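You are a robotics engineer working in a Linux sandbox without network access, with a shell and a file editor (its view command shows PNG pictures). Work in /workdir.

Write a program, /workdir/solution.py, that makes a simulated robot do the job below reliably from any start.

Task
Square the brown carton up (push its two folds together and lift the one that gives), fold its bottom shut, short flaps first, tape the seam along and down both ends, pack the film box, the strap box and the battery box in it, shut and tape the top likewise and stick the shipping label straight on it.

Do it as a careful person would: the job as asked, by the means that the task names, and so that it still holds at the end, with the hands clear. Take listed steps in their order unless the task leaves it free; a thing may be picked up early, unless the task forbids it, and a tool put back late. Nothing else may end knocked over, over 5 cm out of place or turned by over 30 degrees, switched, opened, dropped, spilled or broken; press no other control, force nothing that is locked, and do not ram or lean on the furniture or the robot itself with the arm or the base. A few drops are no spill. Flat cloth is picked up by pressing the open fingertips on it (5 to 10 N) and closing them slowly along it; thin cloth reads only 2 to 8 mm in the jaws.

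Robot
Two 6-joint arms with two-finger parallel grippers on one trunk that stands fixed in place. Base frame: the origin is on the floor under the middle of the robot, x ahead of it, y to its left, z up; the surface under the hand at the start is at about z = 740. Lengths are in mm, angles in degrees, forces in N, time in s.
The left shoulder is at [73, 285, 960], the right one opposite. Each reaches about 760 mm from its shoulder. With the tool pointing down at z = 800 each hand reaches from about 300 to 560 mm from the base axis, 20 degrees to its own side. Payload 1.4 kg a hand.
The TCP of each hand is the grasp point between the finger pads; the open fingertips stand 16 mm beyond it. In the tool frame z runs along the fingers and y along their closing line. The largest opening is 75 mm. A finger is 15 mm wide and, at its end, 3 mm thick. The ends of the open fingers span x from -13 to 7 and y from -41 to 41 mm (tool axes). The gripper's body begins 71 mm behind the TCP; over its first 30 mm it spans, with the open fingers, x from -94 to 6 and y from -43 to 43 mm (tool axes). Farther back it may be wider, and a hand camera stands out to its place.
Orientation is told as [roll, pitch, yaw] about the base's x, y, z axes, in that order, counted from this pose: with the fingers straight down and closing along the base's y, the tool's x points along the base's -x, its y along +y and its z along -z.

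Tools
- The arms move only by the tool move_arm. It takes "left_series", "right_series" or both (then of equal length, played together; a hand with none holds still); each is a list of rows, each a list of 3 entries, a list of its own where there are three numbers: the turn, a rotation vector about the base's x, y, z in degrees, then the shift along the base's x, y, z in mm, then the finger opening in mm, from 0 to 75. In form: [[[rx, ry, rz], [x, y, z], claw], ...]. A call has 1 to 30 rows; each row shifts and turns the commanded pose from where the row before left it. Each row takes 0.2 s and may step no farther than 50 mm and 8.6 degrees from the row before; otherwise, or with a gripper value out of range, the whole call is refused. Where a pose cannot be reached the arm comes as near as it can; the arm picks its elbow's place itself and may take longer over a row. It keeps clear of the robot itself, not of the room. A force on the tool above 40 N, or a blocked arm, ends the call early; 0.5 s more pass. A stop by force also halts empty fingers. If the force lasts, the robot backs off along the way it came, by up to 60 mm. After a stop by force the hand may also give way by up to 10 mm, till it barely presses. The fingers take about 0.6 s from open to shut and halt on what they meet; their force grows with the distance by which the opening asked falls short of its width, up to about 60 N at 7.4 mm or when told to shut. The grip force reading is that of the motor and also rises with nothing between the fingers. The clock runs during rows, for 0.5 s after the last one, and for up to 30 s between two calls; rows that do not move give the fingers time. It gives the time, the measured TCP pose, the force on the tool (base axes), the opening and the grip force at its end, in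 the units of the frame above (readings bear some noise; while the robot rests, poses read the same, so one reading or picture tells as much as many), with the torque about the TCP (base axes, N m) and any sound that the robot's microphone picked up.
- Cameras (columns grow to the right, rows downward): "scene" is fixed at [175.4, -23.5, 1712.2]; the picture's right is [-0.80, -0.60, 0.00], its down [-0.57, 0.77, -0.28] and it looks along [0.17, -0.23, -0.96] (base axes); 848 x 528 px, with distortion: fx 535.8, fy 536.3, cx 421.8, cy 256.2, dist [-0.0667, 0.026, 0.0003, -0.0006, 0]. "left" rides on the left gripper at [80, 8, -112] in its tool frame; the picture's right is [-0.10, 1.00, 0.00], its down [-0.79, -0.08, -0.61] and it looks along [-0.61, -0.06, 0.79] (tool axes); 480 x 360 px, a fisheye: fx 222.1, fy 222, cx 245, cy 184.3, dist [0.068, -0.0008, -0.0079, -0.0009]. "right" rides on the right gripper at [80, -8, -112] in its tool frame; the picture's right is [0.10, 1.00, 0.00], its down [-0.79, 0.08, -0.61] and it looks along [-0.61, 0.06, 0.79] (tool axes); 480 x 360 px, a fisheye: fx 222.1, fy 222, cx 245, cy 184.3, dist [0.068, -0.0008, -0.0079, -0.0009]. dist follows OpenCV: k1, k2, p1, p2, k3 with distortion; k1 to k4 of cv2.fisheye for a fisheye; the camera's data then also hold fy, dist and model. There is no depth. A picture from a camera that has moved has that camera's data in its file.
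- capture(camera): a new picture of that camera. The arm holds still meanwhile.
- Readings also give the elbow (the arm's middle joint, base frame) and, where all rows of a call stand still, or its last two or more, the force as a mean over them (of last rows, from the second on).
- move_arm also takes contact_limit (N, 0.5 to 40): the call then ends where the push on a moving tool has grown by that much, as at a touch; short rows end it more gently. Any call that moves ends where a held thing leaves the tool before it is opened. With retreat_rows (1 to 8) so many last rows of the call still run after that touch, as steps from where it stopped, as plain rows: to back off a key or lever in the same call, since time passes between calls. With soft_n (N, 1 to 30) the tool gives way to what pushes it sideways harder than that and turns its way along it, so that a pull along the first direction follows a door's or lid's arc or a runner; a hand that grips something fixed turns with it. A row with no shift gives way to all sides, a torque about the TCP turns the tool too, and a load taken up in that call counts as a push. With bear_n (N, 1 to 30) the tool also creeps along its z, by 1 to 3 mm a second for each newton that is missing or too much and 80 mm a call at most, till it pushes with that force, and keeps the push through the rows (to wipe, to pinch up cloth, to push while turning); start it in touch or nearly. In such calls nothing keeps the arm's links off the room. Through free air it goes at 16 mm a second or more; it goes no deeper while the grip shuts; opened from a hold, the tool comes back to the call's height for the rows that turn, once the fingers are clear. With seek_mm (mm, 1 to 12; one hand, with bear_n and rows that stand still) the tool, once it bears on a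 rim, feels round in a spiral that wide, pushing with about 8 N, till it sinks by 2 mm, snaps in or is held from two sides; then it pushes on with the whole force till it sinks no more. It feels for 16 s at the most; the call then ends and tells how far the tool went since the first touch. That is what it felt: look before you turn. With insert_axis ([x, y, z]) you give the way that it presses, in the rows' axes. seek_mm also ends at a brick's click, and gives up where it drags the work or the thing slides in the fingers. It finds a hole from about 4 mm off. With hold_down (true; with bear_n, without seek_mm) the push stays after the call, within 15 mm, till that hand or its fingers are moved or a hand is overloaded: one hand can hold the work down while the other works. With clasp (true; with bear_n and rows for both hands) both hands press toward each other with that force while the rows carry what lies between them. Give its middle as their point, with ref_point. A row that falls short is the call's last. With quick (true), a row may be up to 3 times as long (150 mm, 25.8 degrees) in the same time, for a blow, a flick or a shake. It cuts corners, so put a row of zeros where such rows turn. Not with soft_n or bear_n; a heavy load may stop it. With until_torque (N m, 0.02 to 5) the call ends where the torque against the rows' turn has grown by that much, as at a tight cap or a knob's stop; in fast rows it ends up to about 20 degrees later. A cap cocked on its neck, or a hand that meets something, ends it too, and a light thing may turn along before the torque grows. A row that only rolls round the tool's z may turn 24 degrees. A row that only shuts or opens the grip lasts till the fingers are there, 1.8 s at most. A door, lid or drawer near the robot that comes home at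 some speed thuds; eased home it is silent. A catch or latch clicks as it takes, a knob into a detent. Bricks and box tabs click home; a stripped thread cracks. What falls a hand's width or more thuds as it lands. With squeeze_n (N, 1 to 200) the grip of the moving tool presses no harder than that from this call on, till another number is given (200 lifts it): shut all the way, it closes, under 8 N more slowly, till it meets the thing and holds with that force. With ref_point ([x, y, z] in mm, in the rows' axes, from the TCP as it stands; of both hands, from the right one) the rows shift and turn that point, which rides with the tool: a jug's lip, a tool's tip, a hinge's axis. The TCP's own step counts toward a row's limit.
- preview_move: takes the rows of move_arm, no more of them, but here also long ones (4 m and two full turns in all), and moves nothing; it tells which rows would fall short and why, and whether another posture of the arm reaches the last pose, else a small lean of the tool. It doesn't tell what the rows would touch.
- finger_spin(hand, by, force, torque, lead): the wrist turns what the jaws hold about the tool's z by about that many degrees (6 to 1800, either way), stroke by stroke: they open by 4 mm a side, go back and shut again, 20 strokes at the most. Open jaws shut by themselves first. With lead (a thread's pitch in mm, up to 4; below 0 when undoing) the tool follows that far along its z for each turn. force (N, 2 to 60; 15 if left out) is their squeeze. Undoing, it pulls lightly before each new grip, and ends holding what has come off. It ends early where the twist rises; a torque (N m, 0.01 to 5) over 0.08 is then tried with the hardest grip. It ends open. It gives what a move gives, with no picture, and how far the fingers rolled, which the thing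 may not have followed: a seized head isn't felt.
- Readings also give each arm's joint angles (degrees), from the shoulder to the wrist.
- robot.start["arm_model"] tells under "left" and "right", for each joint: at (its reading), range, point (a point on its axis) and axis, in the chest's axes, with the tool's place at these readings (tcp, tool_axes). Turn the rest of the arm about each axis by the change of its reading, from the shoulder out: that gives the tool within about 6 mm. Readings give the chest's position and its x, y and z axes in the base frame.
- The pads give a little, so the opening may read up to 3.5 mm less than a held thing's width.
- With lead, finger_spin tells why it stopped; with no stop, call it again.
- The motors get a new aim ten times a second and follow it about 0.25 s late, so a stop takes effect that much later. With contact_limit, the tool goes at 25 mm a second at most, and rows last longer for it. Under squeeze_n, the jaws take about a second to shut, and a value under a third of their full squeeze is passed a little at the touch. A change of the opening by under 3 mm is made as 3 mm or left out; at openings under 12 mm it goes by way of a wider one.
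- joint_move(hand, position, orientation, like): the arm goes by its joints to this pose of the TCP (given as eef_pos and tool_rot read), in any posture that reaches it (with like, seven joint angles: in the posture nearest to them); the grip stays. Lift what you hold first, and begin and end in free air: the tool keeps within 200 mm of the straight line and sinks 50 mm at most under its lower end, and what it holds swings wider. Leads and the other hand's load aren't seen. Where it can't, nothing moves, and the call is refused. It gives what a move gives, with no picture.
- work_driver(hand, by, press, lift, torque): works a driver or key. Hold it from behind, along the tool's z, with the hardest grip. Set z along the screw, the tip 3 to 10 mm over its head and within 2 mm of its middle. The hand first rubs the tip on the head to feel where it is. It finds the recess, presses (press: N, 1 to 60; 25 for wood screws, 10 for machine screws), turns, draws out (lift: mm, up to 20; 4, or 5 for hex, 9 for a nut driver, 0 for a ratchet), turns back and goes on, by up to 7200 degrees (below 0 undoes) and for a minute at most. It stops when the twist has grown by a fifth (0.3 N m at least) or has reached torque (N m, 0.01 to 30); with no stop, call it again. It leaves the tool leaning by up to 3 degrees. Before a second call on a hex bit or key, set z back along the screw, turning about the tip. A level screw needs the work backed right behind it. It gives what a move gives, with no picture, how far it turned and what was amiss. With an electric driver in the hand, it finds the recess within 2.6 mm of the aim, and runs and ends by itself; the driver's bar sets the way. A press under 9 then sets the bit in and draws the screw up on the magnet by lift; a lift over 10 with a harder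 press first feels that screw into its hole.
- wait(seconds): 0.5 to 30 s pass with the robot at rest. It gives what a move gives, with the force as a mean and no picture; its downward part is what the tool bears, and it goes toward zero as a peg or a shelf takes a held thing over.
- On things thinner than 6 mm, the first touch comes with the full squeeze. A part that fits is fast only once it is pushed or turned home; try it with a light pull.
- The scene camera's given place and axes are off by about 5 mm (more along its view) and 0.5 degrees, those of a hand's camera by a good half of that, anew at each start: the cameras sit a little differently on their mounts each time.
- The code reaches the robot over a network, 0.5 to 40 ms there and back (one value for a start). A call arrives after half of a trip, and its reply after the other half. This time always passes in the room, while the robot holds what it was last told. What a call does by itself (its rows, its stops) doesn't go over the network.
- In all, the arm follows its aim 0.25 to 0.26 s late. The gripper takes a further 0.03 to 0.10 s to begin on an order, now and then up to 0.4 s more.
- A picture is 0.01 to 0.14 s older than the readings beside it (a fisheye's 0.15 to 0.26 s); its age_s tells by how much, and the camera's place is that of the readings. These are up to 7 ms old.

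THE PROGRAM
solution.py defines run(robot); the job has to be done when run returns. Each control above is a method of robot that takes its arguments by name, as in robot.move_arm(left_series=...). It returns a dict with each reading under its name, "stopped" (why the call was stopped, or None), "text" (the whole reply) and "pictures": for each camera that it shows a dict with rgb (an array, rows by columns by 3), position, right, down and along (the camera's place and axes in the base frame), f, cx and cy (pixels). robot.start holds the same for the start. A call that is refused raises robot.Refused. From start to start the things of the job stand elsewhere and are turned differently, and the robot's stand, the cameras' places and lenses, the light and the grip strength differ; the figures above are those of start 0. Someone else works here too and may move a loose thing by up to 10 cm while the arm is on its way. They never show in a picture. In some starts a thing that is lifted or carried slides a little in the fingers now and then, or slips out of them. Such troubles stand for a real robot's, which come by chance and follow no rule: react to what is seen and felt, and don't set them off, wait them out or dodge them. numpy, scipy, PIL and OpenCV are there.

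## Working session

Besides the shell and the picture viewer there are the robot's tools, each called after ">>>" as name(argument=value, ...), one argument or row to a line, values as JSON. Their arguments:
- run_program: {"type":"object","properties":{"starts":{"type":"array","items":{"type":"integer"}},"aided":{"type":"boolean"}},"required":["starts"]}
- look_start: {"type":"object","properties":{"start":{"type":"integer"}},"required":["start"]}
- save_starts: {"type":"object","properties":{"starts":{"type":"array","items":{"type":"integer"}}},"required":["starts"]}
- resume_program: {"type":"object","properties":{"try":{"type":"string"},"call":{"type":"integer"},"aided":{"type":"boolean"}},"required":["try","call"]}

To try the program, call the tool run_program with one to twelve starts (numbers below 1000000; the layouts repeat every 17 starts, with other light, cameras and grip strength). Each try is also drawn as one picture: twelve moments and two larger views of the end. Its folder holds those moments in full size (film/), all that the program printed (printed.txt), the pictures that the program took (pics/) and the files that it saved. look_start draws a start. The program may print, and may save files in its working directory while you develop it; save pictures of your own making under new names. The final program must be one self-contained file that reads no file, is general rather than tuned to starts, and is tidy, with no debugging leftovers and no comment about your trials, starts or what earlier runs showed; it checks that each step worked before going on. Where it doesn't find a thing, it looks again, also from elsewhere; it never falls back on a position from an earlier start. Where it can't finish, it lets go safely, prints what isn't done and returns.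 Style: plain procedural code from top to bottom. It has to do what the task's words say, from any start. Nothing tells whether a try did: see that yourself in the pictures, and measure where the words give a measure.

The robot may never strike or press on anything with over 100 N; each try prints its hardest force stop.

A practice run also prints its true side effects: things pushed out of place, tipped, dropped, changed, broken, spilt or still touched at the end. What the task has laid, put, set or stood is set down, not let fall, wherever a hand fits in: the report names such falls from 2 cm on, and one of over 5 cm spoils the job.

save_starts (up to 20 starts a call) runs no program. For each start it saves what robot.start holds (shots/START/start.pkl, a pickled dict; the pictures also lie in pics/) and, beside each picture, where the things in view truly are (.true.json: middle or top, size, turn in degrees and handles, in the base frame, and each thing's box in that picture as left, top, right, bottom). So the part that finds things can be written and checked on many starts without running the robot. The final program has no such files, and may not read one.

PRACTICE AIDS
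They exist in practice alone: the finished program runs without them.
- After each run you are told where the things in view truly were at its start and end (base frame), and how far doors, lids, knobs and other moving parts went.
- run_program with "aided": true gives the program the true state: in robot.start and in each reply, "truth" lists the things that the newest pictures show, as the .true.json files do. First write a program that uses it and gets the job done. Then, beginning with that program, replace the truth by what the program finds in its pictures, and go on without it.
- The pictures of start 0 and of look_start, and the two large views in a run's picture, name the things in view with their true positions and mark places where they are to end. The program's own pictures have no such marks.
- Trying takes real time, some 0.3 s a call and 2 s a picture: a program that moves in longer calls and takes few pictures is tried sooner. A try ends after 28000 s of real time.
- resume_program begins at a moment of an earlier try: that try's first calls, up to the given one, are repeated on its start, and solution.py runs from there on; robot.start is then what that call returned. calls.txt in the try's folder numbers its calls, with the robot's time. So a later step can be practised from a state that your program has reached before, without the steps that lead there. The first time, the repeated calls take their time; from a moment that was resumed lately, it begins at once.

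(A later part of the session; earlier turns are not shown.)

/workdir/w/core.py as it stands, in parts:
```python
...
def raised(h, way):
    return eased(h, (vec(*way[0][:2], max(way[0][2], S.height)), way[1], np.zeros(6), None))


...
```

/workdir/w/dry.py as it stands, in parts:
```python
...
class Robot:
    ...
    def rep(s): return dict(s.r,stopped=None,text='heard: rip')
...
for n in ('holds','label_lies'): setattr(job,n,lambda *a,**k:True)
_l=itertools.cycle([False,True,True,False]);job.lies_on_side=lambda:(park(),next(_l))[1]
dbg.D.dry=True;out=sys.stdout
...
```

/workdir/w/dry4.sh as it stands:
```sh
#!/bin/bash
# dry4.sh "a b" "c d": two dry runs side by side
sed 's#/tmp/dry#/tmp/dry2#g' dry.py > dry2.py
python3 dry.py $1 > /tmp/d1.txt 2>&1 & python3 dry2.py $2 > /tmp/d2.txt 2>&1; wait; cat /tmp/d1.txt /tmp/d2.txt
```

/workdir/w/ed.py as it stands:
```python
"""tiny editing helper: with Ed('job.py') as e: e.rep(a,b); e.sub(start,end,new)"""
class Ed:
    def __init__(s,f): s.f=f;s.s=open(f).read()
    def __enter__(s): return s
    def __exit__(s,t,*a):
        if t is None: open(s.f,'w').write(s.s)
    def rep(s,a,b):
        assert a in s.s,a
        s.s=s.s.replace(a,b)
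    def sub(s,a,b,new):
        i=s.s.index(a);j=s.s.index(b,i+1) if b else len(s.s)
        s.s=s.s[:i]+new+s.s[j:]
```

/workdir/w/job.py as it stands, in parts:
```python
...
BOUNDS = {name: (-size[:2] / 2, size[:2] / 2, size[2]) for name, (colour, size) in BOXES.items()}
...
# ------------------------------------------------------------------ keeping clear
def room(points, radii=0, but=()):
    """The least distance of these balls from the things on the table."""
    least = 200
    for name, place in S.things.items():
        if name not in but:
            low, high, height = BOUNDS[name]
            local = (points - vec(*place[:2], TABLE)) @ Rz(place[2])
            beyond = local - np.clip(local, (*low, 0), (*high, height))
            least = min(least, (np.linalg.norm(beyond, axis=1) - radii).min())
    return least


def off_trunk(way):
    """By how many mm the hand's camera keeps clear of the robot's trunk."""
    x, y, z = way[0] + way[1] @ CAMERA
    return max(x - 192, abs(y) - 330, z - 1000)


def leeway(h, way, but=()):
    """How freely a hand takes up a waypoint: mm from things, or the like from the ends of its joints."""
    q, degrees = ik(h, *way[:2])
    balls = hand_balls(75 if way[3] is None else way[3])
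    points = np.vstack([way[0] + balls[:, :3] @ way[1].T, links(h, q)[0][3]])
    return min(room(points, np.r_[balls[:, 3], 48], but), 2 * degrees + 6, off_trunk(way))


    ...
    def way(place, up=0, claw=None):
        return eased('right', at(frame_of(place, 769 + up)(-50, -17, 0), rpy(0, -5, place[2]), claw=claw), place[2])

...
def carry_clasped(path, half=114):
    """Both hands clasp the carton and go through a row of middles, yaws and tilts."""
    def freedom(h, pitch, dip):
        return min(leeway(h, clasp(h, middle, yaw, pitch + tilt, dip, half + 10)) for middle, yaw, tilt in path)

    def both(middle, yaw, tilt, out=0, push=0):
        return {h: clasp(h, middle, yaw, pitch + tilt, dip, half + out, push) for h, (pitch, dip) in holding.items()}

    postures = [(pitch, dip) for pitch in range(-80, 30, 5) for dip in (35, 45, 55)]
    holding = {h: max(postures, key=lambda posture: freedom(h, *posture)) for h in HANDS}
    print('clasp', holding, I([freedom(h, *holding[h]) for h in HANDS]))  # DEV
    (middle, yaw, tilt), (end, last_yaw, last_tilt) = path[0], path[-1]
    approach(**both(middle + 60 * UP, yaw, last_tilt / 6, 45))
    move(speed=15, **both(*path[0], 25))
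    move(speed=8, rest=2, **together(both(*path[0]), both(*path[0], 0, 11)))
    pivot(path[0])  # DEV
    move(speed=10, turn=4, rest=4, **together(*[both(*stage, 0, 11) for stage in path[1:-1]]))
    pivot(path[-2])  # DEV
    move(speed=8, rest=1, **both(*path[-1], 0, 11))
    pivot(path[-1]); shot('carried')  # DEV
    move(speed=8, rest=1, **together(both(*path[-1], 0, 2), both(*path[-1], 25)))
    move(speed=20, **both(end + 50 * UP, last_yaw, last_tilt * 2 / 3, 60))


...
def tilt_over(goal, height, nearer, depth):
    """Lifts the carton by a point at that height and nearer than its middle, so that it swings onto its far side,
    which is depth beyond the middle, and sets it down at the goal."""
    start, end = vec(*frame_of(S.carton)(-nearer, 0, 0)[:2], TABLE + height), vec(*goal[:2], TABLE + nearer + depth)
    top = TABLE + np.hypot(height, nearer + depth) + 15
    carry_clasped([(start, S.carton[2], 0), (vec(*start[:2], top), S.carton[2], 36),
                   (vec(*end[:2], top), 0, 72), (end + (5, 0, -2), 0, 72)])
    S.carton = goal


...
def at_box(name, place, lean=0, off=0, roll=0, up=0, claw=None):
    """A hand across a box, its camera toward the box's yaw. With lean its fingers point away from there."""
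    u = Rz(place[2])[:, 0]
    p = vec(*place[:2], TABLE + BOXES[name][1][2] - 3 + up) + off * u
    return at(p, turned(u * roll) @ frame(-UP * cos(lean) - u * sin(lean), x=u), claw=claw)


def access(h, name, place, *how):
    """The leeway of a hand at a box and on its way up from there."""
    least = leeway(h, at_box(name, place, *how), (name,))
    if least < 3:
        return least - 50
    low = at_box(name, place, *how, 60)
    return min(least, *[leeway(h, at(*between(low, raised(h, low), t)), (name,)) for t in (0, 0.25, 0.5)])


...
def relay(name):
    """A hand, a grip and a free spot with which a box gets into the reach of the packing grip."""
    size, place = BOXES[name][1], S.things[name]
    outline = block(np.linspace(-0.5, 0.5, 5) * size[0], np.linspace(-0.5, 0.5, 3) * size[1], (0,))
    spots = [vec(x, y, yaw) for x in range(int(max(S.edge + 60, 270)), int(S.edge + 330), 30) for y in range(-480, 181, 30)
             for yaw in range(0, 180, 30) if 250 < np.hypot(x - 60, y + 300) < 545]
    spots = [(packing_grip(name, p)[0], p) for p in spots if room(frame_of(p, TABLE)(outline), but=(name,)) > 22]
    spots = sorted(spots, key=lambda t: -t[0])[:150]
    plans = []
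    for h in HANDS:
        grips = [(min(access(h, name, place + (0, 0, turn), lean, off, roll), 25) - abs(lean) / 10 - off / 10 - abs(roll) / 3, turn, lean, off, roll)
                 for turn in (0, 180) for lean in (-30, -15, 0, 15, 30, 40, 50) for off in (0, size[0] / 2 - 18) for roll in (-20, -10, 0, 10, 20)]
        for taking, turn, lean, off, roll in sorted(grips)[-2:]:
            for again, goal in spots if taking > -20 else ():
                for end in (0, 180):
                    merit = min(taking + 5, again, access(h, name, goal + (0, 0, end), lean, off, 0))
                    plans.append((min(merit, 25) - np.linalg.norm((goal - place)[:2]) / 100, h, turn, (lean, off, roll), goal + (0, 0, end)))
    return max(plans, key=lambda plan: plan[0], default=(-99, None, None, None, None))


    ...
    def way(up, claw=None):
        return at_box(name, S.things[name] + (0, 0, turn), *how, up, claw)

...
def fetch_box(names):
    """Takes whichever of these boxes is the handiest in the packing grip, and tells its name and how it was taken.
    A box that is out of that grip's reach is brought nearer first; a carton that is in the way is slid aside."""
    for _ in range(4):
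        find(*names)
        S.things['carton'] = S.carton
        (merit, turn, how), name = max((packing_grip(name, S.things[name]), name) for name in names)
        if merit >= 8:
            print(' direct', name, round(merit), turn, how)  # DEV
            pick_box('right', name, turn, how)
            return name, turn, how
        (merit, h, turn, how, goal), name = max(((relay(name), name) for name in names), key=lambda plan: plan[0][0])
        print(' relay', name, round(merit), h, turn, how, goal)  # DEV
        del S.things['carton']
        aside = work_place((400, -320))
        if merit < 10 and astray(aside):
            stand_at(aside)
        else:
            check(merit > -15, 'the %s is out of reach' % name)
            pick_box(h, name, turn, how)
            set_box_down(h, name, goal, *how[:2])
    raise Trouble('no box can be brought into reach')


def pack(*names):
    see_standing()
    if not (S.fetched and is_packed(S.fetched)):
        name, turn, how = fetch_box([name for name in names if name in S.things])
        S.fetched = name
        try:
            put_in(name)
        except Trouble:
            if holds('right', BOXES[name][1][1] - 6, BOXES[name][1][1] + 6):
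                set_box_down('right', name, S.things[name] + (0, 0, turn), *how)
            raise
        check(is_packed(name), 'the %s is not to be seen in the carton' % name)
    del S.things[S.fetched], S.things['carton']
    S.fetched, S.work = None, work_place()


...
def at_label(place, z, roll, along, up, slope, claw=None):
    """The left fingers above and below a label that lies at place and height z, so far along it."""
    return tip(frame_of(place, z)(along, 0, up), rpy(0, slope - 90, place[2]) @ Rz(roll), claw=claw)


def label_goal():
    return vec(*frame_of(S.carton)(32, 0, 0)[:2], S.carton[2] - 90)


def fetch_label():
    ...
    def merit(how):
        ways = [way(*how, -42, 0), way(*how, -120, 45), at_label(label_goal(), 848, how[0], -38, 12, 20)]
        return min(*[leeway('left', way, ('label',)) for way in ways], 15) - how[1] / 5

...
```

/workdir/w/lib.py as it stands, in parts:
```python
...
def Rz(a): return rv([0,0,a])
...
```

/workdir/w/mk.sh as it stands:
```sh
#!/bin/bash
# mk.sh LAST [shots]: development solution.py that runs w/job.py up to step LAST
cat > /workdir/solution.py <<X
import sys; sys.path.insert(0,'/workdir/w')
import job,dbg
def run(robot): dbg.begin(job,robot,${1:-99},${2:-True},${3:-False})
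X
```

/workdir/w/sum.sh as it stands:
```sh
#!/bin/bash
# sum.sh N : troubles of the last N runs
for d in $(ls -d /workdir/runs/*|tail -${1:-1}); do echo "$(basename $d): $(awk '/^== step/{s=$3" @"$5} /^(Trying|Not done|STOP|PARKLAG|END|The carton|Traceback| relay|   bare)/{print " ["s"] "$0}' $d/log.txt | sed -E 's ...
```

```bash
cd /workdir/w; python3 - <<'E'
from ed import Ed
with Ed('job.py') as e:
    e.sub("def room(","def off_trunk(",'''def room(points, radii=0, handled='carton'):
    """The least distance of these balls from the things on the table, but for the one that is handled."""
    least = 200
    for name, place in dict(S.things, carton=S.carton).items():
        if name != handled:
            low, high, height = BOUNDS[name]
            local = (points - vec(*place[:2], TABLE)) @ Rz(place[2])
            beyond = local - np.clip(local, (*low, 0), (*high, height))
            least = min(least, (np.linalg.norm(beyond, axis=1) - radii).min())
    return least


''')
    e.rep("def leeway(h, way, but=()):","def leeway(h, way, handled='carton'):")
    e.rep("np.r_[balls[:, 3], 48], but)","np.r_[balls[:, 3], 48], handled)")
    e.rep("at_box(name, place, *how), (name,))","at_box(name, place, *how), name)")
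    e.rep("raised(h, low), t)), (name,))","raised(h, low), t)), name)")
    e.rep("but=(name,))","handled=name)")
    e.rep("""        ways = [way(*how, -42, 0), way(*how, -120, 45), at_label(label_goal(), 848, how[0], -38, 12, 20)]
        return min(*[leeway('left', way, ('label',)) for way in ways], 15) - how[1] / 5""","""        taking = [leeway('left', way(*how, along, up), 'label') for along, up in ((-42, 0), (-120, 45))]
        return min(*taking, leeway('left', at_label(label_goal(), 848, how[0], -38, 12, 20)), 15) - how[1] / 5""")
    e.rep("        S.things['carton'] = S.carton\n","")
    e.rep("        del S.things['carton']\n","")
    e.rep("del S.things[S.fetched], S.things['carton']","del S.things[S.fetched]")
s=open('dry.py').read()
s=s.replace("_l=itertools.cycle([False,True,True,False])","job.pivot=lambda *a:0;_l=itertools.cycle([False,True,True,False])")
open('dry.py','w').write(s)
E
time X=heard,direct,END,roller,The,squaring,work,label N=24 ./dry4.sh "0 6 10" "1 12 14" | cut -c1-900 | sed -E "s/'(left|right)': //g; s/clasp //g"
```

```text
0 {(-55, 35), (-80, 55)} [48 5] {(-45, 45), (-80, 55)} [20 28] {(-40, 55), (-25, 55)} [78 91] 
     GAP 3 stand_up:342r -20 trunk/-244,999
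6 {(-60, 35), (-80, 55)} [47 19] {(-50, 45), (-75, 55)} [27 35] relay strap box 25 left 180 (30, 0, 0) [390.   0. 150.] relay film box -5 left 180 (-30, np.float64(39.0), -20) [360. -30.  30.] {(-30, 55), (-20, 55)} [68 62] relay film box 24 right 0 (40, 0, 0) [510. -60. 150.] {(-60, 55), (-20, 55)} [67 62]
10 {(-70, 35), (-80, 55)} [59 8] {(-70, 45), (-80, 55)} [52 34] relay film box 18 left 180 (40, 0, 20) [440. -30. 180.] relay battery box 25 left 0 (0, 0, 0) [440.  90. 120.] {(-30, 55), (-25, 55)} [136 99]
1 {(-65, 35), (-80, 55)} [70 7] {(-75, 55), (-80, 55)} [45 32] relay film box 20 right 0 (30, 0, 10) [510. -60. 120.] relay battery box 24 left 180 (30, 0, 0) [450.  60. 120.] {(-15, 55), (-25, 55)} [124 98]
12 {(-60, 35), (-80, 55)} [36 -6] 
     11 right [ 433. -411.  942.] [-27.  46.  54.  91.  56. -33.] {(-40, 35), (-80, 55)} [21 25] relay film box 25 left 180 (15, 0, -10) [390. -90. 210.] {(-65, 55), (-30, 55)} [52 92] 
     26 left [462. -65. 938.] [  30.   30.  110.  -14.   36. -120.]
14 {(-45, 35), (-80, 45)} [62 23] {(-50, 55), (-70, 55)} [33 42] relay battery box 22 right 180 (0, 0, 20) [270. 150. 330.] 
     GAP 3 stand_up:342r -20 trunk/-115,997 
     GAP 25 fetch_label:930l -5 trunk/292,943 
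     GAP 25 fetch_label:931l -7 trunk/291,999
real	0m54.945s
user	1m48.025s
sys	0m0.062s
```

```bash
cd /workdir/w; python3 - <<'E'
from ed import Ed
with Ed('job.py') as e:
    e.rep("range(-80, 30, 5)","range(-90, 30, 5)")
    e.rep("S.carton[2], 36),","S.carton[2], 34),")
    e.rep("(vec(*end[:2], top), 0, 72), (end + (5, 0, -2), 0, 72)])","(vec(*end[:2], top), 0, 60), (end + (5, 0, -2), 0, 70)])")
E
X=heard,direct,END,roller,The,squaring,work,label,relay N=24 ./dry4.sh "0" "12" | cut -c1-900 | sed -E "s/'(left|right)': //g; s/clasp //g"; ./mk.sh 99 True False
```

```text
0 {(-55, 35), (-75, 55)} [52 23] {(-45, 45), (-70, 55)} [27 35] {(-40, 55), (-25, 55)} [78 91] 
     GAP 3 stand_up:342r -20 trunk/-244,999
12 {(-55, 35), (-80, 55)} [45 20] {(-40, 35), (-75, 55)} [23 32] {(-65, 55), (-30, 55)} [52 92] 
     26 left [462. -65. 938.] [  30.   30.  110.  -14.   36. -120.]
```

>>> run_program(
  starts=[59,60,61,62,63,64,65,66,67,73,74,87],
  aided=true,
)

```text
start 59: the program ran to its end; ended at 1540 s after 722 calls; force stops 0; side effects: none; picture: runs/099_start59/film.png
truly, at the start (base frame, mm): brown carton middle [475.0, -157.0, 742.0], turned -91.0 degrees; film box middle [542.0, 49.0, 759.0], turned -7.0 degrees; brown carton inside top [430.0, -156.0, 818.0], turned -91.0 degrees; strap box middle [399.0, 57.0, 760.0], turned -156.0 degrees; battery box middle [361.0, 163.0, 755.0], turned -52.0 degrees; shipping label middle [530.0, 216.0, 815.0], turned -103.0 degrees; brown carton left bottom flap middle [390.0, -121.0, 748.0], turned to 0.0 degrees (shut 90.0, open 0.0); brown carton front bottom flap middle [386.0, -156.0, 742.0], turned to 0.0 degrees (shut 90.0, open 0.0); brown carton left wall middle [475.0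, -122.0, 748.0], turned to 2.0 degrees (shut 90.0, open 0.0); brown carton back bottom flap middle [383.0, -305.0, 751.0], turned to 0.0 degrees (shut 90.0, open 0.0); brown carton back wall middle [472.0, -307.0, 751.0], turned to 178.0 degrees (shut 90.0, open 0.0); brown carton left top flap middle [560.0, -124.0, 748.0], turned to 0.0 degrees (shut 90.0, open 0.0); brown carton front top flap middle [563.0, -159.0, 742.0], turned to 0.0 degrees (shut 90.0, open 0.0); label feeder middle [555.0, 211.0, 777.0], turned -103.0 degrees
truly, at the end (base frame, mm): brown carton middle [505.0, -180.0, 792.0], turned -88.0 degrees; shipping label middle [460.0, -190.0, 845.0], turned -180.0 degrees
truly, parts that move: brown carton left bottom flap turns from 90 (shut) to 0 (open) degrees: 0 at the start, 0 to 151.6 on the way, 89.7 at the end; brown carton front bottom flap turns from 90 (shut) to 0 (open) degrees: 0 at the start, 0 to 90.3 on the way, 90 at the end; brown carton left wall turns from 90 (shut) to 0 (open) degrees: 2 at the start, 2 to 135 on the way, 89.2 at the end; brown carton back bottom flap turns from 90 (shut) to 0 (open) degrees: 0 at the start, -12.6 to 90 on the way, 89.9 at the end; brown carton back wall turns from 90 (shut) to 0 (open) degrees: 178 at the start, 45 to 178 on the way, 90.8 at the end; brown carton left top flap turns from 90 (shut) to 0 (open) degrees: 0 at the start, -1.2 to 134.3 on the way, 89.8 at the end; brown carton front top flap turns from 90 (shut) to 0 (open) degrees: 0 at the start, -0.1 to 90.3 on the way, 90.1 at the end; brown carton back top flap turns from 90 (shut) to 0 (open) degrees: 0 at the start, -1.7 to 90.1 on the way, 89.7 at the end

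start 60: the program ran to its end; ended at 1507 s after 714 calls; force stops 0; side effects: none; picture: runs/099_start60/film.png
truly, at the start (base frame, mm): brown carton middle [290.0, -83.0, 742.0], turned -90.0 degrees; film box middle [482.0, 106.0, 759.0], turned 173.0 degrees; brown carton inside top [245.0, -83.0, 818.0], turned -90.0 degrees; strap box middle [348.0, 175.0, 760.0], turned 11.0 degrees; battery box middle [359.0, 276.0, 755.0], turned -166.0 degrees; shipping label middle [459.0, 227.0, 815.0], turned -96.0 degrees; brown carton left wall middle [290.0, -48.0, 748.0], turned to 2.0 degrees (shut 90.0, open 0.0); brown carton left bottom flap middle [205.0, -48.0, 748.0], turned to 0.0 degrees (shut 90.0, open 0.0); brown carton front bottom flap middle [201.0, -83.0, 742.0], turned to 0.0 degrees (shut 90.0, open 0.0); label feeder middle [485.0, 224.0, 777.0], turned -96.0 degrees; brown carton left top flap middle [375.0, -47.0, 748.0], turned to 0.0 degrees (shut 90.0, open 0.0); brown carton front top flap middle [379.0, -83.0, 742.0], turned to 0.0 degrees (shut 90.0, open 0.0); brown carton back wall middle [291.0, -233.0, 751.0], turned to 178.0 degrees (shut 90.0, open 0.0); brown carton back bottom flap middle [202.0, -233.0, 751.0], turned to 0.0 degrees (shut 90.0, open 0.0); brown carton back top flap middle [379.0, -232.0, 751.0], turned to 0.0 degrees (shut 90.0, open 0.0)
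truly, at the end (base frame, mm): brown carton middle [476.0, -185.0, 792.0], turned -91.0 degrees; shipping label middle [433.0, -189.0, 845.0], turned -179.0 degrees
truly, parts that move: brown carton left wall turns from 90 (shut) to 0 (open) degrees: 2 at the start, 2 to 135 on the way, 88.9 at the end; brown carton left bottom flap turns from 90 (shut) to 0 (open) degrees: 0 at the start, 0 to 155 on the way, 89.7 at the end; brown carton front bottom flap turns from 90 (shut) to 0 (open) degrees: 0 at the start, -1.5 to 90.3 on the way, 90 at the end; brown carton left top flap turns from 90 (shut) to 0 (open) degrees: 0 at the start, 0 to 134.4 on the way, 89.9 at the end; brown carton front top flap turns from 90 (shut) to 0 (open) degrees: 0 at the start, -0.5 to 90.3 on the way, 90.2 at the end; brown carton back wall turns from 90 (shut) to 0 (open) degrees: 178 at the start, 45 to 178 on the way, 91.1 at the end; brown carton back bottom flap turns from 90 (shut) to 0 (open) degrees: 0 at the start, -21.8 to 90 on the way, 90 at the end; brown carton back top flap turns from 90 (shut) to 0 (open) degrees: 0 at the start, -1.1 to 89.9 on the way, 89.5 at the end

start 61: the program ran to its end; ended at 1818 s after 875 calls; force stops 0; side effects: none; picture: runs/099_start61/film.png
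truly, at the start (base frame, mm): brown carton middle [546.0, -250.0, 742.0], turned -102.0 degrees; film box middle [609.0, -36.0, 759.0], turned 20.0 degrees; brown carton inside top [502.0, -240.0, 818.0], turned -102.0 degrees; strap box middle [468.0, -23.0, 760.0], turned 150.0 degrees; battery box middle [440.0, 110.0, 755.0], turned 75.0 degrees; shipping label middle [615.0, 176.0, 815.0], turned -117.0 degrees; brown carton front bottom flap middle [459.0, -231.0, 742.0], turned to 0.0 degrees (shut 90.0, open 0.0); brown carton left bottom flap middle [470.0, -198.0, 748.0], turned to 0.0 degrees (shut 90.0, open 0.0); brown carton back bottom flap middle [428.0, -378.0, 751.0], turned to 0.0 degrees (shut 90.0, open 0.0); brown carton right bottom flap middle [424.0, -413.0, 744.0], turned to -0.0 degrees (shut 90.0, open 0.0); brown carton left wall middle [553.0, -215.0, 748.0], turned to 2.0 degrees (shut 90.0, open 0.0); brown carton back wall middle [515.0, -396.0, 751.0], turned to 178.0 degrees (shut 90.0, open 0.0); brown carton left top flap middle [636.0, -233.0, 748.0], turned to 0.0 degrees (shut 90.0, open 0.0); brown carton front top flap middle [633.0, -268.0, 742.0], turned to 0.0 degrees (shut 90.0, open 0.0); brown carton back top flap middle [601.0, -415.0, 751.0], turned to 0.0 degrees (shut 90.0, open 0.0)
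truly, at the end (base frame, mm): brown carton middle [512.0, -179.0, 792.0], turned -86.0 degrees; shipping label middle [615.0, 176.0, 815.0], turned -117.0 degrees
truly, parts that move: brown carton front bottom flap turns from 90 (shut) to 0 (open) degrees: 0 at the start, 0 to 90.4 on the way, 89.9 at the end; brown carton left bottom flap turns from 90 (shut) to 0 (open) degrees: 0 at the start, 0 to 157.7 on the way, 89.7 at the end; brown carton back bottom flap turns from 90 (shut) to 0 (open) degrees: 0 at the start, -21 to 90.2 on the way, 89.9 at the end; brown carton right bottom flap turns from 90 (shut) to 0 (open) degrees: -0 at the start, -0 to 160.7 on the way, 89.7 at the end; brown carton left wall turns from 90 (shut) to 0 (open) degrees: 2 at the start, 2 to 135 on the way, 88.9 at the end; brown carton back wall turns from 90 (shut) to 0 (open) degrees: 178 at the start, 45 to 178 on the way, 91.1 at the end; brown carton left top flap turns from 90 (shut) to 0 (open) degrees: 0 at the start, 0 to 134.4 on the way, 89.9 at the end; brown carton front top flap turns from 90 (shut) to 0 (open) degrees: 0 at the start, -1 to 90.3 on the way, 90.2 at the end

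start 62: the program ran to its end; ended at 1631 s after 751 calls; force stops 0; side effects: none; picture: runs/099_start62/film.png
truly, at the start (base frame, mm): brown carton middle [438.0, -129.0, 742.0], turned -58.0 degrees; film box middle [347.0, 106.0, 759.0], turned 178.0 degrees; brown carton inside top [400.0, -152.0, 818.0], turned -58.0 degrees; strap box middle [571.0, 90.0, 760.0], turned -21.0 degrees; battery box middle [434.0, 312.0, 755.0], turned 160.0 degrees; shipping label middle [570.0, 236.0, 815.0], turned -67.0 degrees; brown carton left bottom flap middle [348.0, -144.0, 748.0], turned to 0.0 degrees (shut 90.0, open 0.0); brown carton front bottom flap middle [363.0, -176.0, 742.0], turned to 0.0 degrees (shut 90.0, open 0.0); brown carton left wall middle [420.0, -99.0, 748.0], turned to 2.0 degrees (shut 90.0, open 0.0); brown carton left top flap middle [492.0, -54.0, 748.0], turned to 0.0 degrees (shut 90.0, open 0.0); label feeder middle [594.0, 246.0, 777.0], turned -67.0 degrees; brown carton front top flap middle [514.0, -82.0, 742.0], turned to 0.0 degrees (shut 90.0, open 0.0); brown carton back bottom flap middle [442.0, -303.0, 751.0], turned to 0.0 degrees (shut 90.0, open 0.0); brown carton back wall middle [518.0, -256.0, 751.0], turned to 178.0 degrees (shut 90.0, open 0.0); brown carton back top flap middle [593.0, -209.0, 751.0], turned to 0.0 degrees (shut 90.0, open 0.0)
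truly, at the end (base frame, mm): brown carton middle [496.0, -178.0, 792.0], turned -85.0 degrees; shipping label middle [457.0, -178.0, 845.0], turned -174.0 degrees
truly, parts that move: brown carton left bottom flap turns from 90 (shut) to 0 (open) degrees: 0 at the start, 0 to 153.2 on the way, 89.7 at the end; brown carton front bottom flap turns from 90 (shut) to 0 (open) degrees: 0 at the start, -1.4 to 90.3 on the way, 90 at the end; brown carton left wall turns from 90 (shut) to 0 (open) degrees: 2 at the start, 2 to 135 on the way, 89 at the end; brown carton left top flap turns from 90 (shut) to 0 (open) degrees: 0 at the start, -1.1 to 132.4 on the way, 89.9 at the end; brown carton front top flap turns from 90 (shut) to 0 (open) degrees: 0 at the start, 0 to 90.3 on the way, 90.2 at the end; brown carton back bottom flap turns from 90 (shut) to 0 (open) degrees: 0 at the start, -23.3 to 90.1 on the way, 90 at the end; brown carton back wall turns from 90 (shut) to 0 (open) degrees: 178 at the start, 45 to 178 on the way, 91 at the end; brown carton back top flap turns from 90 (shut) to 0 (open) degrees: 0 at the start, 0 to 90.2 on the way, 89.9 at the end

start 63: the program ran to its end; ended at 1627 s after 743 calls; force stops 0; side effects: none; picture: runs/099_start63/film.png
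truly, at the start (base frame, mm): brown carton middle [387.0, -296.0, 742.0], turned -107.0 degrees; film box middle [430.0, -77.0, 759.0], turned -96.0 degrees; brown carton inside top [345.0, -283.0, 818.0], turned -107.0 degrees; strap box middle [286.0, -63.0, 760.0], turned 106.0 degrees; battery box middle [329.0, 142.0, 755.0], turned -158.0 degrees; shipping label middle [528.0, 50.0, 815.0], turned -89.0 degrees; brown carton left bottom flap middle [317.0, -238.0, 748.0], turned to 0.0 degrees (shut 90.0, open 0.0); brown carton front bottom flap middle [303.0, -270.0, 742.0], turned to 0.0 degrees (shut 90.0, open 0.0); brown carton left wall middle [398.0, -263.0, 748.0], turned to 2.0 degrees (shut 90.0, open 0.0); brown carton back bottom flap middle [258.0, -413.0, 751.0], turned to 0.0 degrees (shut 90.0, open 0.0); brown carton back wall middle [343.0, -439.0, 751.0], turned to 178.0 degrees (shut 90.0, open 0.0); brown carton left top flap middle [479.0, -288.0, 748.0], turned to 0.0 degrees (shut 90.0, open 0.0); brown carton front top flap middle [472.0, -323.0, 742.0], turned to 0.0 degrees (shut 90.0, open 0.0); brown carton back top flap middle [427.0, -466.0, 751.0], turned to 0.0 degrees (shut 90.0, open 0.0); label feeder middle [554.0, 50.0, 777.0], turned -89.0 degrees
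truly, at the end (base frame, mm): brown carton middle [510.0, -187.0, 792.0], turned -88.0 degrees; shipping label middle [464.0, -186.0, 845.0], turned -178.0 degrees
truly, parts that move: brown carton left bottom flap turns from 90 (shut) to 0 (open) degrees: 0 at the start, 0 to 162.8 on the way, 89.7 at the end; brown carton front bottom flap turns from 90 (shut) to 0 (open) degrees: 0 at the start, 0 to 90.5 on the way, 90 at the end; brown carton left wall turns from 90 (shut) to 0 (open) degrees: 2 at the start, 2 to 135 on the way, 89 at the end; brown carton back bottom flap turns from 90 (shut) to 0 (open) degrees: 0 at the start, -16.1 to 90.1 on the way, 90 at the end; brown carton back wall turns from 90 (shut) to 0 (open) degrees: 178 at the start, 45 to 178 on the way, 91 at the end; brown carton left top flap turns from 90 (shut) to 0 (open) degrees: 0 at the start, -0.3 to 134.2 on the way, 89.8 at the end; brown carton front top flap turns from 90 (shut) to 0 (open) degrees: 0 at the start, -0.1 to 90.3 on the way, 90.1 at the end; brown carton back top flap turns from 90 (shut) to 0 (open) degrees: 0 at the start, -0.3 to 90.1 on the way, 89.8 at the end

start 64: the program ran to its end; ended at 1104 s after 526 calls; force stops 0; side effects: none; picture: runs/099_start64/film.png
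truly, at the start (base frame, mm): brown carton middle [575.0, -266.0, 742.0], turned -114.0 degrees; film box middle [681.0, -52.0, 759.0], turned -22.0 degrees; brown carton inside top [534.0, -248.0, 818.0], turned -114.0 degrees; strap box middle [413.0, -71.0, 760.0], turned -21.0 degrees; battery box middle [387.0, 47.0, 755.0], turned 114.0 degrees; shipping label middle [513.0, 119.0, 815.0], turned -69.0 degrees; brown carton back bottom flap middle [434.0, -368.0, 751.0], turned to 0.0 degrees (shut 90.0, open 0.0); brown carton right bottom flap middle [423.0, -402.0, 744.0], turned to -0.0 degrees (shut 90.0, open 0.0); brown carton back wall middle [515.0, -403.0, 751.0], turned to 178.0 degrees (shut 90.0, open 0.0); brown carton front bottom flap middle [494.0, -231.0, 742.0], turned to 0.0 degrees (shut 90.0, open 0.0); brown carton left bottom flap middle [511.0, -200.0, 748.0], turned to 0.0 degrees (shut 90.0, open 0.0); brown carton left wall middle [589.0, -234.0, 748.0], turned to 2.0 degrees (shut 90.0, open 0.0); brown carton back top flap middle [596.0, -439.0, 751.0], turned to 0.0 degrees (shut 90.0, open 0.0); brown carton front top flap middle [656.0, -302.0, 742.0], turned to 0.0 degrees (shut 90.0, open 0.0); brown carton left top flap middle [667.0, -268.0, 748.0], turned to 0.0 degrees (shut 90.0, open 0.0); label feeder middle [537.0, 128.0, 777.0], turned -69.0 degrees
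truly, at the end (base frame, mm): brown carton middle [376.0, -284.0, 792.0], turned 123.0 degrees; film box middle [463.0, -234.0, 767.0], turned 123.0 degrees; brown carton inside top [440.0, -242.0, 748.0], turned 123.0 degrees; strap box middle [398.0, -255.0, 767.0], turned 121.0 degrees; battery box middle [411.0, -249.0, 802.0], turned 38.0 degrees; shipping label middle [513.0, 119.0, 815.0], turned -69.0 degrees
truly, parts that move: brown carton back bottom flap turns from 90 (shut) to 0 (open) degrees: 0 at the start, -10.4 to 89.9 on the way, 89.7 at the end; brown carton right bottom flap turns from 90 (shut) to 0 (open) degrees: -0 at the start, -0.1 to 159.1 on the way, 89.7 at the end; brown carton back wall turns from 90 (shut) to 0 (open) degrees: 178 at the start, 45 to 178 on the way, 89.7 at the end; brown carton front bottom flap turns from 90 (shut) to 0 (open) degrees: 0 at the start, 0 to 90.4 on the way, 89.9 at the end; brown carton left bottom flap turns from 90 (shut) to 0 (open) degrees: 0 at the start, 0 to 157.9 on the way, 89.7 at the end; brown carton left wall turns from 90 (shut) to 0 (open) degrees: 2 at the start, 2 to 135 on the way, 90.3 at the end; brown carton back top flap turns from 90 (shut) to 0 (open) degrees: 0 at the start, -0.7 to 18.8 on the way, 6.3 at the end; brown carton front top flap turns from 90 (shut) to 0 (open) degrees: 0 at the start, -0.7 to 1.7 on the way, -0.4 at the end

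start 65: the program ran to its end; ended at 972 s after 465 calls; force stops 0; side effects: none; picture: runs/099_start65/film.png
truly, at the start (base frame, mm): brown carton middle [274.0, -119.0, 742.0], turned -89.0 degrees; film box middle [427.0, 43.0, 759.0], turned -26.0 degrees; brown carton inside top [229.0, -120.0, 818.0], turned -89.0 degrees; strap box middle [277.0, 97.0, 760.0], turned -101.0 degrees; battery box middle [266.0, 263.0, 755.0], turned 172.0 degrees; shipping label middle [428.0, 264.0, 815.0], turned -116.0 degrees; brown carton left wall middle [273.0, -84.0, 748.0], turned to 2.0 degrees (shut 90.0, open 0.0); brown carton left top flap middle [358.0, -82.0, 748.0], turned to 0.0 degrees (shut 90.0, open 0.0); label feeder middle [451.0, 252.0, 777.0], turned -116.0 degrees; brown carton front top flap middle [363.0, -117.0, 742.0], turned to 0.0 degrees (shut 90.0, open 0.0); brown carton left bottom flap middle [188.0, -86.0, 748.0], turned to 0.0 degrees (shut 90.0, open 0.0); brown carton front bottom flap middle [185.0, -121.0, 742.0], turned to 0.0 degrees (shut 90.0, open 0.0); brown carton back wall middle [278.0, -269.0, 751.0], turned to 178.0 degrees (shut 90.0, open 0.0); brown carton back top flap middle [367.0, -267.0, 751.0], turned to 0.0 degrees (shut 90.0, open 0.0); brown carton back bottom flap middle [189.0, -271.0, 751.0], turned to 0.0 degrees (shut 90.0, open 0.0); carton leaflet middle [663.0, -126.0, 873.0], turned -102.0 degrees
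truly, at the end (base frame, mm): brown carton middle [308.0, -177.0, 792.0], turned 91.0 degrees; film box middle [416.0, -168.0, 767.0], turned 89.0 degrees; brown carton inside top [385.0, -176.0, 748.0], turned 91.0 degrees; strap box middle [345.0, -179.0, 767.0], turned -89.0 degrees; battery box middle [266.0, 263.0, 755.0], turned 172.0 degrees; shipping label middle [428.0, 264.0, 815.0], turned -116.0 degrees
truly, parts that move: brown carton left wall turns from 90 (shut) to 0 (open) degrees: 2 at the start, 2 to 135 on the way, 87.4 at the end; brown carton left top flap turns from 90 (shut) to 0 (open) degrees: 0 at the start, 0 to 0 on the way, 0 at the end; brown carton front top flap turns from 90 (shut) to 0 (open) degrees: 0 at the start, 0 to 1.7 on the way, 0.2 at the end; brown carton left bottom flap turns from 90 (shut) to 0 (open) degrees: 0 at the start, 0 to 156.3 on the way, 89.8 at the end; brown carton front bottom flap turns from 90 (shut) to 0 (open) degrees: 0 at the start, 0 to 90.3 on the way, 90.1 at the end; brown carton back wall turns from 90 (shut) to 0 (open) degrees: 178 at the start, 45 to 178 on the way, 92.6 at the end; brown carton back top flap turns from 90 (shut) to 0 (open) degrees: 0 at the start, -3.2 to 5.8 on the way, -1.4 at the end; brown carton back bottom flap turns from 90 (shut) to 0 (open) degrees: 0 at the start, -16.9 to 89.8 on the way, 89.5 at the end

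start 66: the program ran to its end; ended at 1552 s after 736 calls; force stops 0; side effects: none; picture: runs/099_start66/film.png
truly, at the start (base frame, mm): film box middle [684.0, 59.0, 759.0], turned 25.0 degrees; brown carton inside top [466.0, -91.0, 818.0], turned -99.0 degrees; strap box middle [438.0, 132.0, 760.0], turned -30.0 degrees; battery box middle [488.0, 291.0, 755.0], turned -56.0 degrees; shipping label middle [651.0, 192.0, 815.0], turned -80.0 degrees; brown carton front bottom flap middle [422.0, -84.0, 742.0], turned to 0.0 degrees (shut 90.0, open 0.0); brown carton left bottom flap middle [432.0, -50.0, 748.0], turned to 0.0 degrees (shut 90.0, open 0.0); brown carton back bottom flap middle [398.0, -232.0, 751.0], turned to 0.0 degrees (shut 90.0, open 0.0); brown carton left wall middle [516.0, -64.0, 748.0], turned to 2.0 degrees (shut 90.0, open 0.0); brown carton back wall middle [486.0, -246.0, 751.0], turned to 178.0 degrees (shut 90.0, open 0.0); brown carton left top flap middle [599.0, -77.0, 748.0], turned to 0.0 degrees (shut 90.0, open 0.0); brown carton front top flap middle [598.0, -113.0, 742.0], turned to 0.0 degrees (shut 90.0, open 0.0); brown carton back top flap middle [574.0, -261.0, 751.0], turned to 0.0 degrees (shut 90.0, open 0.0)
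truly, at the end (base frame, mm): brown carton middle [529.0, -178.0, 792.0], turned -92.0 degrees; shipping label middle [651.0, 192.0, 815.0], turned -80.0 degrees
truly, parts that move: brown carton front bottom flap turns from 90 (shut) to 0 (open) degrees: 0 at the start, -1.5 to 90.4 on the way, 90 at the end; brown carton left bottom flap turns from 90 (shut) to 0 (open) degrees: 0 at the start, 0 to 156.5 on the way, 89.7 at the end; brown carton back bottom flap turns from 90 (shut) to 0 (open) degrees: 0 at the start, -19.5 to 90 on the way, 89.9 at the end; brown carton left wall turns from 90 (shut) to 0 (open) degrees: 2 at the start, 2 to 135 on the way, 89 at the end; brown carton back wall turns from 90 (shut) to 0 (open) degrees: 178 at the start, 45 to 178 on the way, 91 at the end; brown carton left top flap turns from 90 (shut) to 0 (open) degrees: 0 at the start, 0 to 132.5 on the way, 89.8 at the end; brown carton front top flap turns from 90 (shut) to 0 (open) degrees: 0 at the start, -0.2 to 90.3 on the way, 90.2 at the end; brown carton back top flap turns from 90 (shut) to 0 (open) degrees: 0 at the start, -0.8 to 90.3 on the way, 90 at the end

start 67: the program ran to its end; ended at 1704 s after 793 calls; force stops 0; side effects: none; picture: runs/099_start67/film.png
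truly, at the start (base frame, mm): brown carton middle [392.0, -61.0, 742.0], turned -90.0 degrees; film box middle [590.0, 92.0, 759.0], turned 1.0 degrees; brown carton inside top [348.0, -61.0, 818.0], turned -90.0 degrees; strap box middle [390.0, 106.0, 760.0], turned -8.0 degrees; battery box middle [395.0, 232.0, 755.0], turned 62.0 degrees; shipping label middle [540.0, 213.0, 815.0], turned -56.0 degrees; brown carton back bottom flap middle [304.0, -211.0, 751.0], turned to 0.0 degrees (shut 90.0, open 0.0); brown carton front bottom flap middle [303.0, -62.0, 742.0], turned to 0.0 degrees (shut 90.0, open 0.0); brown carton left bottom flap middle [307.0, -26.0, 748.0], turned to 0.0 degrees (shut 90.0, open 0.0); brown carton back wall middle [393.0, -211.0, 751.0], turned to 178.0 degrees (shut 90.0, open 0.0); brown carton left wall middle [392.0, -26.0, 748.0], turned to 2.0 degrees (shut 90.0, open 0.0); brown carton back top flap middle [482.0, -211.0, 751.0], turned to 0.0 degrees (shut 90.0, open 0.0); brown carton front top flap middle [481.0, -61.0, 742.0], turned to 0.0 degrees (shut 90.0, open 0.0); brown carton left top flap middle [477.0, -26.0, 748.0], turned to 0.0 degrees (shut 90.0, open 0.0); label feeder middle [562.0, 227.0, 777.0], turned -56.0 degrees
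truly, at the end (base frame, mm): brown carton middle [498.0, -182.0, 792.0], turned -86.0 degrees; shipping label middle [458.0, -182.0, 845.0], turned -174.0 degrees
truly, parts that move: brown carton back bottom flap turns from 90 (shut) to 0 (open) degrees: 0 at the start, -11.4 to 90 on the way, 90 at the end; brown carton front bottom flap turns from 90 (shut) to 0 (open) degrees: 0 at the start, -1.5 to 90.3 on the way, 90 at the end; brown carton left bottom flap turns from 90 (shut) to 0 (open) degrees: 0 at the start, 0 to 156.8 on the way, 89.7 at the end; brown carton back wall turns from 90 (shut) to 0 (open) degrees: 178 at the start, 45 to 178 on the way, 91 at the end; brown carton left wall turns from 90 (shut) to 0 (open) degrees: 2 at the start, 2 to 135 on the way, 89 at the end; brown carton back top flap turns from 90 (shut) to 0 (open) degrees: 0 at the start, -0.9 to 90.3 on the way, 89.8 at the end; brown carton front top flap turns from 90 (shut) to 0 (open) degrees: 0 at the start, -0.1 to 90.3 on the way, 90.2 at the end; brown carton left top flap turns from 90 (shut) to 0 (open) degrees: 0 at the start, 0 to 132.4 on the way, 89.9 at the end

start 73: the program ran to its end; ended at 1740 s after 816 calls; force stops 0; side effects: none; picture: runs/099_start73/film.png
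truly, at the start (base frame, mm): brown carton middle [360.0, -220.0, 742.0], turned -78.0 degrees; film box middle [563.0, -100.0, 759.0], turned -13.0 degrees; brown carton inside top [316.0, -230.0, 818.0], turned -78.0 degrees; strap box middle [355.0, -21.0, 760.0], turned -143.0 degrees; battery box middle [267.0, 148.0, 755.0], turned -52.0 degrees; shipping label middle [496.0, 157.0, 815.0], turned -104.0 degrees; brown carton left bottom flap middle [270.0, -204.0, 748.0], turned to 0.0 degrees (shut 90.0, open 0.0); brown carton front bottom flap middle [273.0, -239.0, 742.0], turned to 0.0 degrees (shut 90.0, open 0.0); brown carton left wall middle [353.0, -186.0, 748.0], turned to 2.0 degrees (shut 90.0, open 0.0); brown carton back bottom flap middle [305.0, -385.0, 751.0], turned to 0.0 degrees (shut 90.0, open 0.0); brown carton back wall middle [392.0, -367.0, 751.0], turned to 178.0 degrees (shut 90.0, open 0.0); brown carton left top flap middle [436.0, -168.0, 748.0], turned to 0.0 degrees (shut 90.0, open 0.0); brown carton front top flap middle [447.0, -202.0, 742.0], turned to 0.0 degrees (shut 90.0, open 0.0); brown carton back top flap middle [478.0, -348.0, 751.0], turned to 0.0 degrees (shut 90.0, open 0.0); label feeder middle [521.0, 151.0, 777.0], turned -104.0 degrees; red tape gun middle [414.0, -616.0, 769.0], turned 10.0 degrees
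truly, at the end (base frame, mm): brown carton middle [490.0, -150.0, 792.0], turned -89.0 degrees; shipping label middle [496.0, 157.0, 815.0], turned -104.0 degrees; red tape gun middle [317.0, -580.0, 767.0], turned 128.0 degrees
truly, parts that move: brown carton left bottom flap turns from 90 (shut) to 0 (open) degrees: 0 at the start, 0 to 155.3 on the way, 89.7 at the end; brown carton front bottom flap turns from 90 (shut) to 0 (open) degrees: 0 at the start, 0 to 90.3 on the way, 90 at the end; brown carton left wall turns from 90 (shut) to 0 (open) degrees: 2 at the start, 2 to 135 on the way, 89 at the end; brown carton back bottom flap turns from 90 (shut) to 0 (open) degrees: 0 at the start, -14.9 to 90 on the way, 89.8 at the end; brown carton back wall turns from 90 (shut) to 0 (open) degrees: 178 at the start, 45 to 178 on the way, 91 at the end; brown carton left top flap turns from 90 (shut) to 0 (open) degrees: 0 at the start, 0 to 134.4 on the way, 89.9 at the end; brown carton front top flap turns from 90 (shut) to 0 (open) degrees: 0 at the start, -0.3 to 90.3 on the way, 90.2 at the end; brown carton back top flap turns from 90 (shut) to 0 (open) degrees: 0 at the start, -1 to 90.3 on the way, 90 at the end

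start 74: the program ran to its end; ended at 769 s after 360 calls; force stops 0; side effects: none; picture: runs/099_start74/film.png
truly, at the start (base frame, mm): film box middle [585.0, -34.0, 759.0], turned -140.0 degrees; brown carton inside top [355.0, -205.0, 818.0], turned -90.0 degrees; strap box middle [379.0, -10.0, 760.0], turned -82.0 degrees; battery box middle [251.0, 42.0, 755.0], turned 142.0 degrees; shipping label middle [505.0, 100.0, 815.0], turned -90.0 degrees; brown carton back wall middle [400.0, -355.0, 751.0], turned to 178.0 degrees (shut 90.0, open 0.0); brown carton back bottom flap middle [311.0, -355.0, 751.0], turned to 0.0 degrees (shut 90.0, open 0.0); brown carton front bottom flap middle [311.0, -205.0, 742.0], turned to 0.0 degrees (shut 90.0, open 0.0); brown carton left wall middle [400.0, -170.0, 748.0], turned to 2.0 degrees (shut 90.0, open 0.0); brown carton back top flap middle [489.0, -355.0, 751.0], turned to 0.0 degrees (shut 90.0, open 0.0); brown carton left bottom flap middle [315.0, -170.0, 748.0], turned to 0.0 degrees (shut 90.0, open 0.0); brown carton front top flap middle [489.0, -205.0, 742.0], turned to 0.0 degrees (shut 90.0, open 0.0); brown carton left top flap middle [485.0, -170.0, 748.0], turned to 0.0 degrees (shut 90.0, open 0.0); label feeder middle [531.0, 100.0, 777.0], turned -90.0 degrees; red tape gun middle [414.0, -616.0, 769.0], turned 10.0 degrees; carton leaflet middle [779.0, -280.0, 873.0], turned -90.0 degrees
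truly, at the end (base frame, mm): brown carton middle [489.0, -178.0, 866.0], turned 104.0 degrees; film box middle [587.0, -26.0, 759.0], turned -141.0 degrees; brown carton inside top [414.0, -197.0, 911.0], turned 104.0 degrees; strap box middle [378.0, -9.0, 760.0], turned -82.0 degrees; battery box middle [251.0, 42.0, 755.0], turned 142.0 degrees; shipping label middle [505.0, 100.0, 815.0], turned -90.0 degrees
truly, parts that move: brown carton back wall turns from 90 (shut) to 0 (open) degrees: 178 at the start, 45 to 178 on the way, 92.6 at the end; brown carton back bottom flap turns from 90 (shut) to 0 (open) degrees: 0 at the start, -22.9 to 90.1 on the way, 89.8 at the end; brown carton front bottom flap turns from 90 (shut) to 0 (open) degrees: 0 at the start, 0 to 90.3 on the way, 90.3 at the end; brown carton left wall turns from 90 (shut) to 0 (open) degrees: 2 at the start, 2 to 135 on the way, 87.4 at the end; brown carton back top flap turns from 90 (shut) to 0 (open) degrees: 0 at the start, -0.2 to 5.1 on the way, 1.1 at the end; brown carton left bottom flap turns from 90 (shut) to 0 (open) degrees: 0 at the start, 0 to 154.5 on the way, 90 at the end; brown carton front top flap turns from 90 (shut) to 0 (open) degrees: 0 at the start, 0 to 1.5 on the way, 0.4 at the end; brown carton left top flap turns from 90 (shut) to 0 (open) degrees: 0 at the start, 0 to 2.4 on the way, 0.8 at the end

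start 87: the program ran to its end; ended at 1510 s after 698 calls; force stops 0; side effects: none; picture: runs/099_start87/film.png
truly, at the start (base frame, mm): brown carton middle [450.0, -255.0, 742.0], turned -90.0 degrees; film box middle [575.0, -94.0, 759.0], turned 159.0 degrees; brown carton inside top [405.0, -255.0, 818.0], turned -90.0 degrees; strap box middle [371.0, -16.0, 760.0], turned -1.0 degrees; battery box middle [455.0, 103.0, 755.0], turned -18.0 degrees; shipping label middle [555.0, 50.0, 815.0], turned -90.0 degrees; brown carton left bottom flap middle [365.0, -220.0, 748.0], turned to 0.0 degrees (shut 90.0, open 0.0); brown carton front bottom flap middle [361.0, -255.0, 742.0], turned to 0.0 degrees (shut 90.0, open 0.0); brown carton left wall middle [450.0, -220.0, 748.0], turned to 2.0 degrees (shut 90.0, open 0.0); brown carton back bottom flap middle [361.0, -405.0, 751.0], turned to 0.0 degrees (shut 90.0, open 0.0); brown carton back wall middle [450.0, -405.0, 751.0], turned to 178.0 degrees (shut 90.0, open 0.0); brown carton left top flap middle [535.0, -220.0, 748.0], turned to 0.0 degrees (shut 90.0, open 0.0); brown carton front top flap middle [539.0, -255.0, 742.0], turned to 0.0 degrees (shut 90.0, open 0.0); brown carton back top flap middle [539.0, -405.0, 751.0], turned to 0.0 degrees (shut 90.0, open 0.0)
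truly, at the end (base frame, mm): brown carton middle [474.0, -186.0, 792.0], turned -90.0 degrees; shipping label middle [434.0, -189.0, 845.0], turned -179.0 degrees
truly, parts that move: brown carton left bottom flap turns from 90 (shut) to 0 (open) degrees: 0 at the start, 0 to 152.9 on the way, 89.7 at the end; brown carton front bottom flap turns from 90 (shut) to 0 (open) degrees: 0 at the start, 0 to 90.3 on the way, 90 at the end; brown carton left wall turns from 90 (shut) to 0 (open) degrees: 2 at the start, 2 to 135 on the way, 88.9 at the end; brown carton back bottom flap turns from 90 (shut) to 0 (open) degrees: 0 at the start, -20.6 to 90 on the way, 90 at the end; brown carton back wall turns from 90 (shut) to 0 (open) degrees: 178 at the start, 45 to 178 on the way, 91.1 at the end; brown carton left top flap turns from 90 (shut) to 0 (open) degrees: 0 at the start, 0 to 134.4 on the way, 89.9 at the end; brown carton front top flap turns from 90 (shut) to 0 (open) degrees: 0 at the start, -0.4 to 90.3 on the way, 90.2 at the end; brown carton back top flap turns from 90 (shut) to 0 (open) degrees: 0 at the start, -0.7 to 90.3 on the way, 89.9 at the end
```

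```bash
cd /workdir/w; N=14 W=120 ./sum.sh 12 | grep -v -E "relay|bare|\[3 @[0-9]+\] STOP row 2|Not done"
```

```text
 [13 @319] ! the strap box is not in the fingers.
      3  [18 @448] ! it jams.
 [24 @641] PARKLAG left [3 3 12]
 [27 @688] The carton is packed, taped and labelled.
 [27 @688] END t 1540.2 calls 722
099_start60:  [0 @0] ! the carton has moved.
 [13 @355] STOP ["right hand out of reach, approached as far as the arm can: row 1 (row 1: the arm can't take that pose 
 [27 @688] The carton is packed, taped and labelled.
 [27 @688] END t 1507.2 calls 714
099_start61:  [0 @0] ! the carton has moved.
 [7 @207] ! the carton has moved.
 [12 @416] STOP row 9 (left hand): blocked
 [12 @416] ! an arm was stopped on its way.
 [12 @416] STOP row 9 (left hand): blocked
 [12 @416] ! an arm was stopped on its way.
 [14 @495] ! the film box is not in the fingers.
 [14 @495] STOP ['left hand out of reach, approached as far as the arm can: row 1 (row 1: the arm is stretched; short by
 [16 @620] STOP row 14 (left hand): blocked
099_start62:  [2 @57] STOP row 6 (right hand): blocked
 [10 @268] ! the tape does not stick on the wall.
 [27 @717] The carton is packed, taped and labelled.
 [27 @717] END t 1630.9 calls 751
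099_start63:  [2 @53] STOP row 6 (right hand): blocked
 [2 @53] STOP row 7 (right hand): blocked
 [13 @343] ! the strap box has moved.
 [27 @709] The carton is packed, taped and labelled.
 [27 @709] END t 1627.1 calls 743
 [16 @400] STOP row 10 (left hand): blocked
 [16 @400] ! an arm was stopped on its way.
      4  [18 @445] ! it jams.
 [18 @445] END t 1104.0 calls 526
099_start65:  [0 @0] ! the carton has moved.
 [15 @406] STOP ["right hand out of reach, approached as far as the arm can: row 1 (row 1: the arm would meet the robot'
 [15 @406] ! an arm was stopped on its way.
 [15 @406] STOP ["right hand out of reach, approached as far as the arm can: row 2 (row 2: the arm would meet the robot'
 [15 @406] ! an arm was stopped on its way.
 [15 @406] STOP ["right hand out of reach, approached as far as the arm can: row 1 (row 1: the arm would meet the robot'
 [15 @406] ! an arm was stopped on its way.
 [15 @406] STOP ["right hand out of reach, approached as far as the arm can: row 9 (row 9: the arm would meet the robot'
 [15 @406] ! an arm was stopped on its way.
099_start66:  [7 @172] ! the tape gun lies askew.
 [13 @364] ! the strap box is not in the fingers.
 [22 @618] ! it has not turned.
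      4  [25 @704] ! the label has moved.
 [25 @704] END t 1552.2 calls 736
 [9 @219] ! it has not turned.
 [15 @400] ! the battery box is not in the fingers.
 [20 @542] ! the tape does not stick on the seam.
 [23 @650] ! the tape does not stick on the seam.
 [27 @759] The carton is packed, taped and labelled.
 [27 @759] END t 1704.3 calls 793
 [14 @347] STOP row 6 (right hand): the held thing left the tool
 [14 @347] ! an arm was stopped on its way.
 [14 @347] STOP row 5 (right hand): the held thing left the tool
 [14 @347] ! an arm was stopped on its way.
 [14 @347] STOP row 6 (right hand): the held thing left the tool
 [14 @347] ! an arm was stopped on its way.
 [23 @643] STOP row 7 (right hand): the held thing left the tool
099_start74:  [2 @53] PARKLAG left [-6 5 12]
 [7 @169] STOP ["right hand out of reach, approached as far as the arm can: row 1 (row 1: the arm can't take that pose f
 [10 @245] STOP row 8 (right hand): the held thing left the tool
 [10 @245] ! the tape gun has slipped out.
 [10 @245] ! the tape gun has moved.
      2  [10 @245] ! the tape gun is nowhere to be seen.
 [10 @245] END t 769.5 calls 360
099_start87:  [2 @53] STOP row 6 (right hand): blocked
 [16 @422] STOP row 9 (left hand): blocked
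 [16 @422] ! an arm was stopped on its way.
 [16 @422] PARKLAG left [-2 7 12]
 [16 @422] STOP row 8 (left hand): blocked
 [16 @422] ! an arm was stopped on its way.
 [27 @664] The carton is packed, taped and labelled.
 [27 @664] END t 1510.4 calls 698
```

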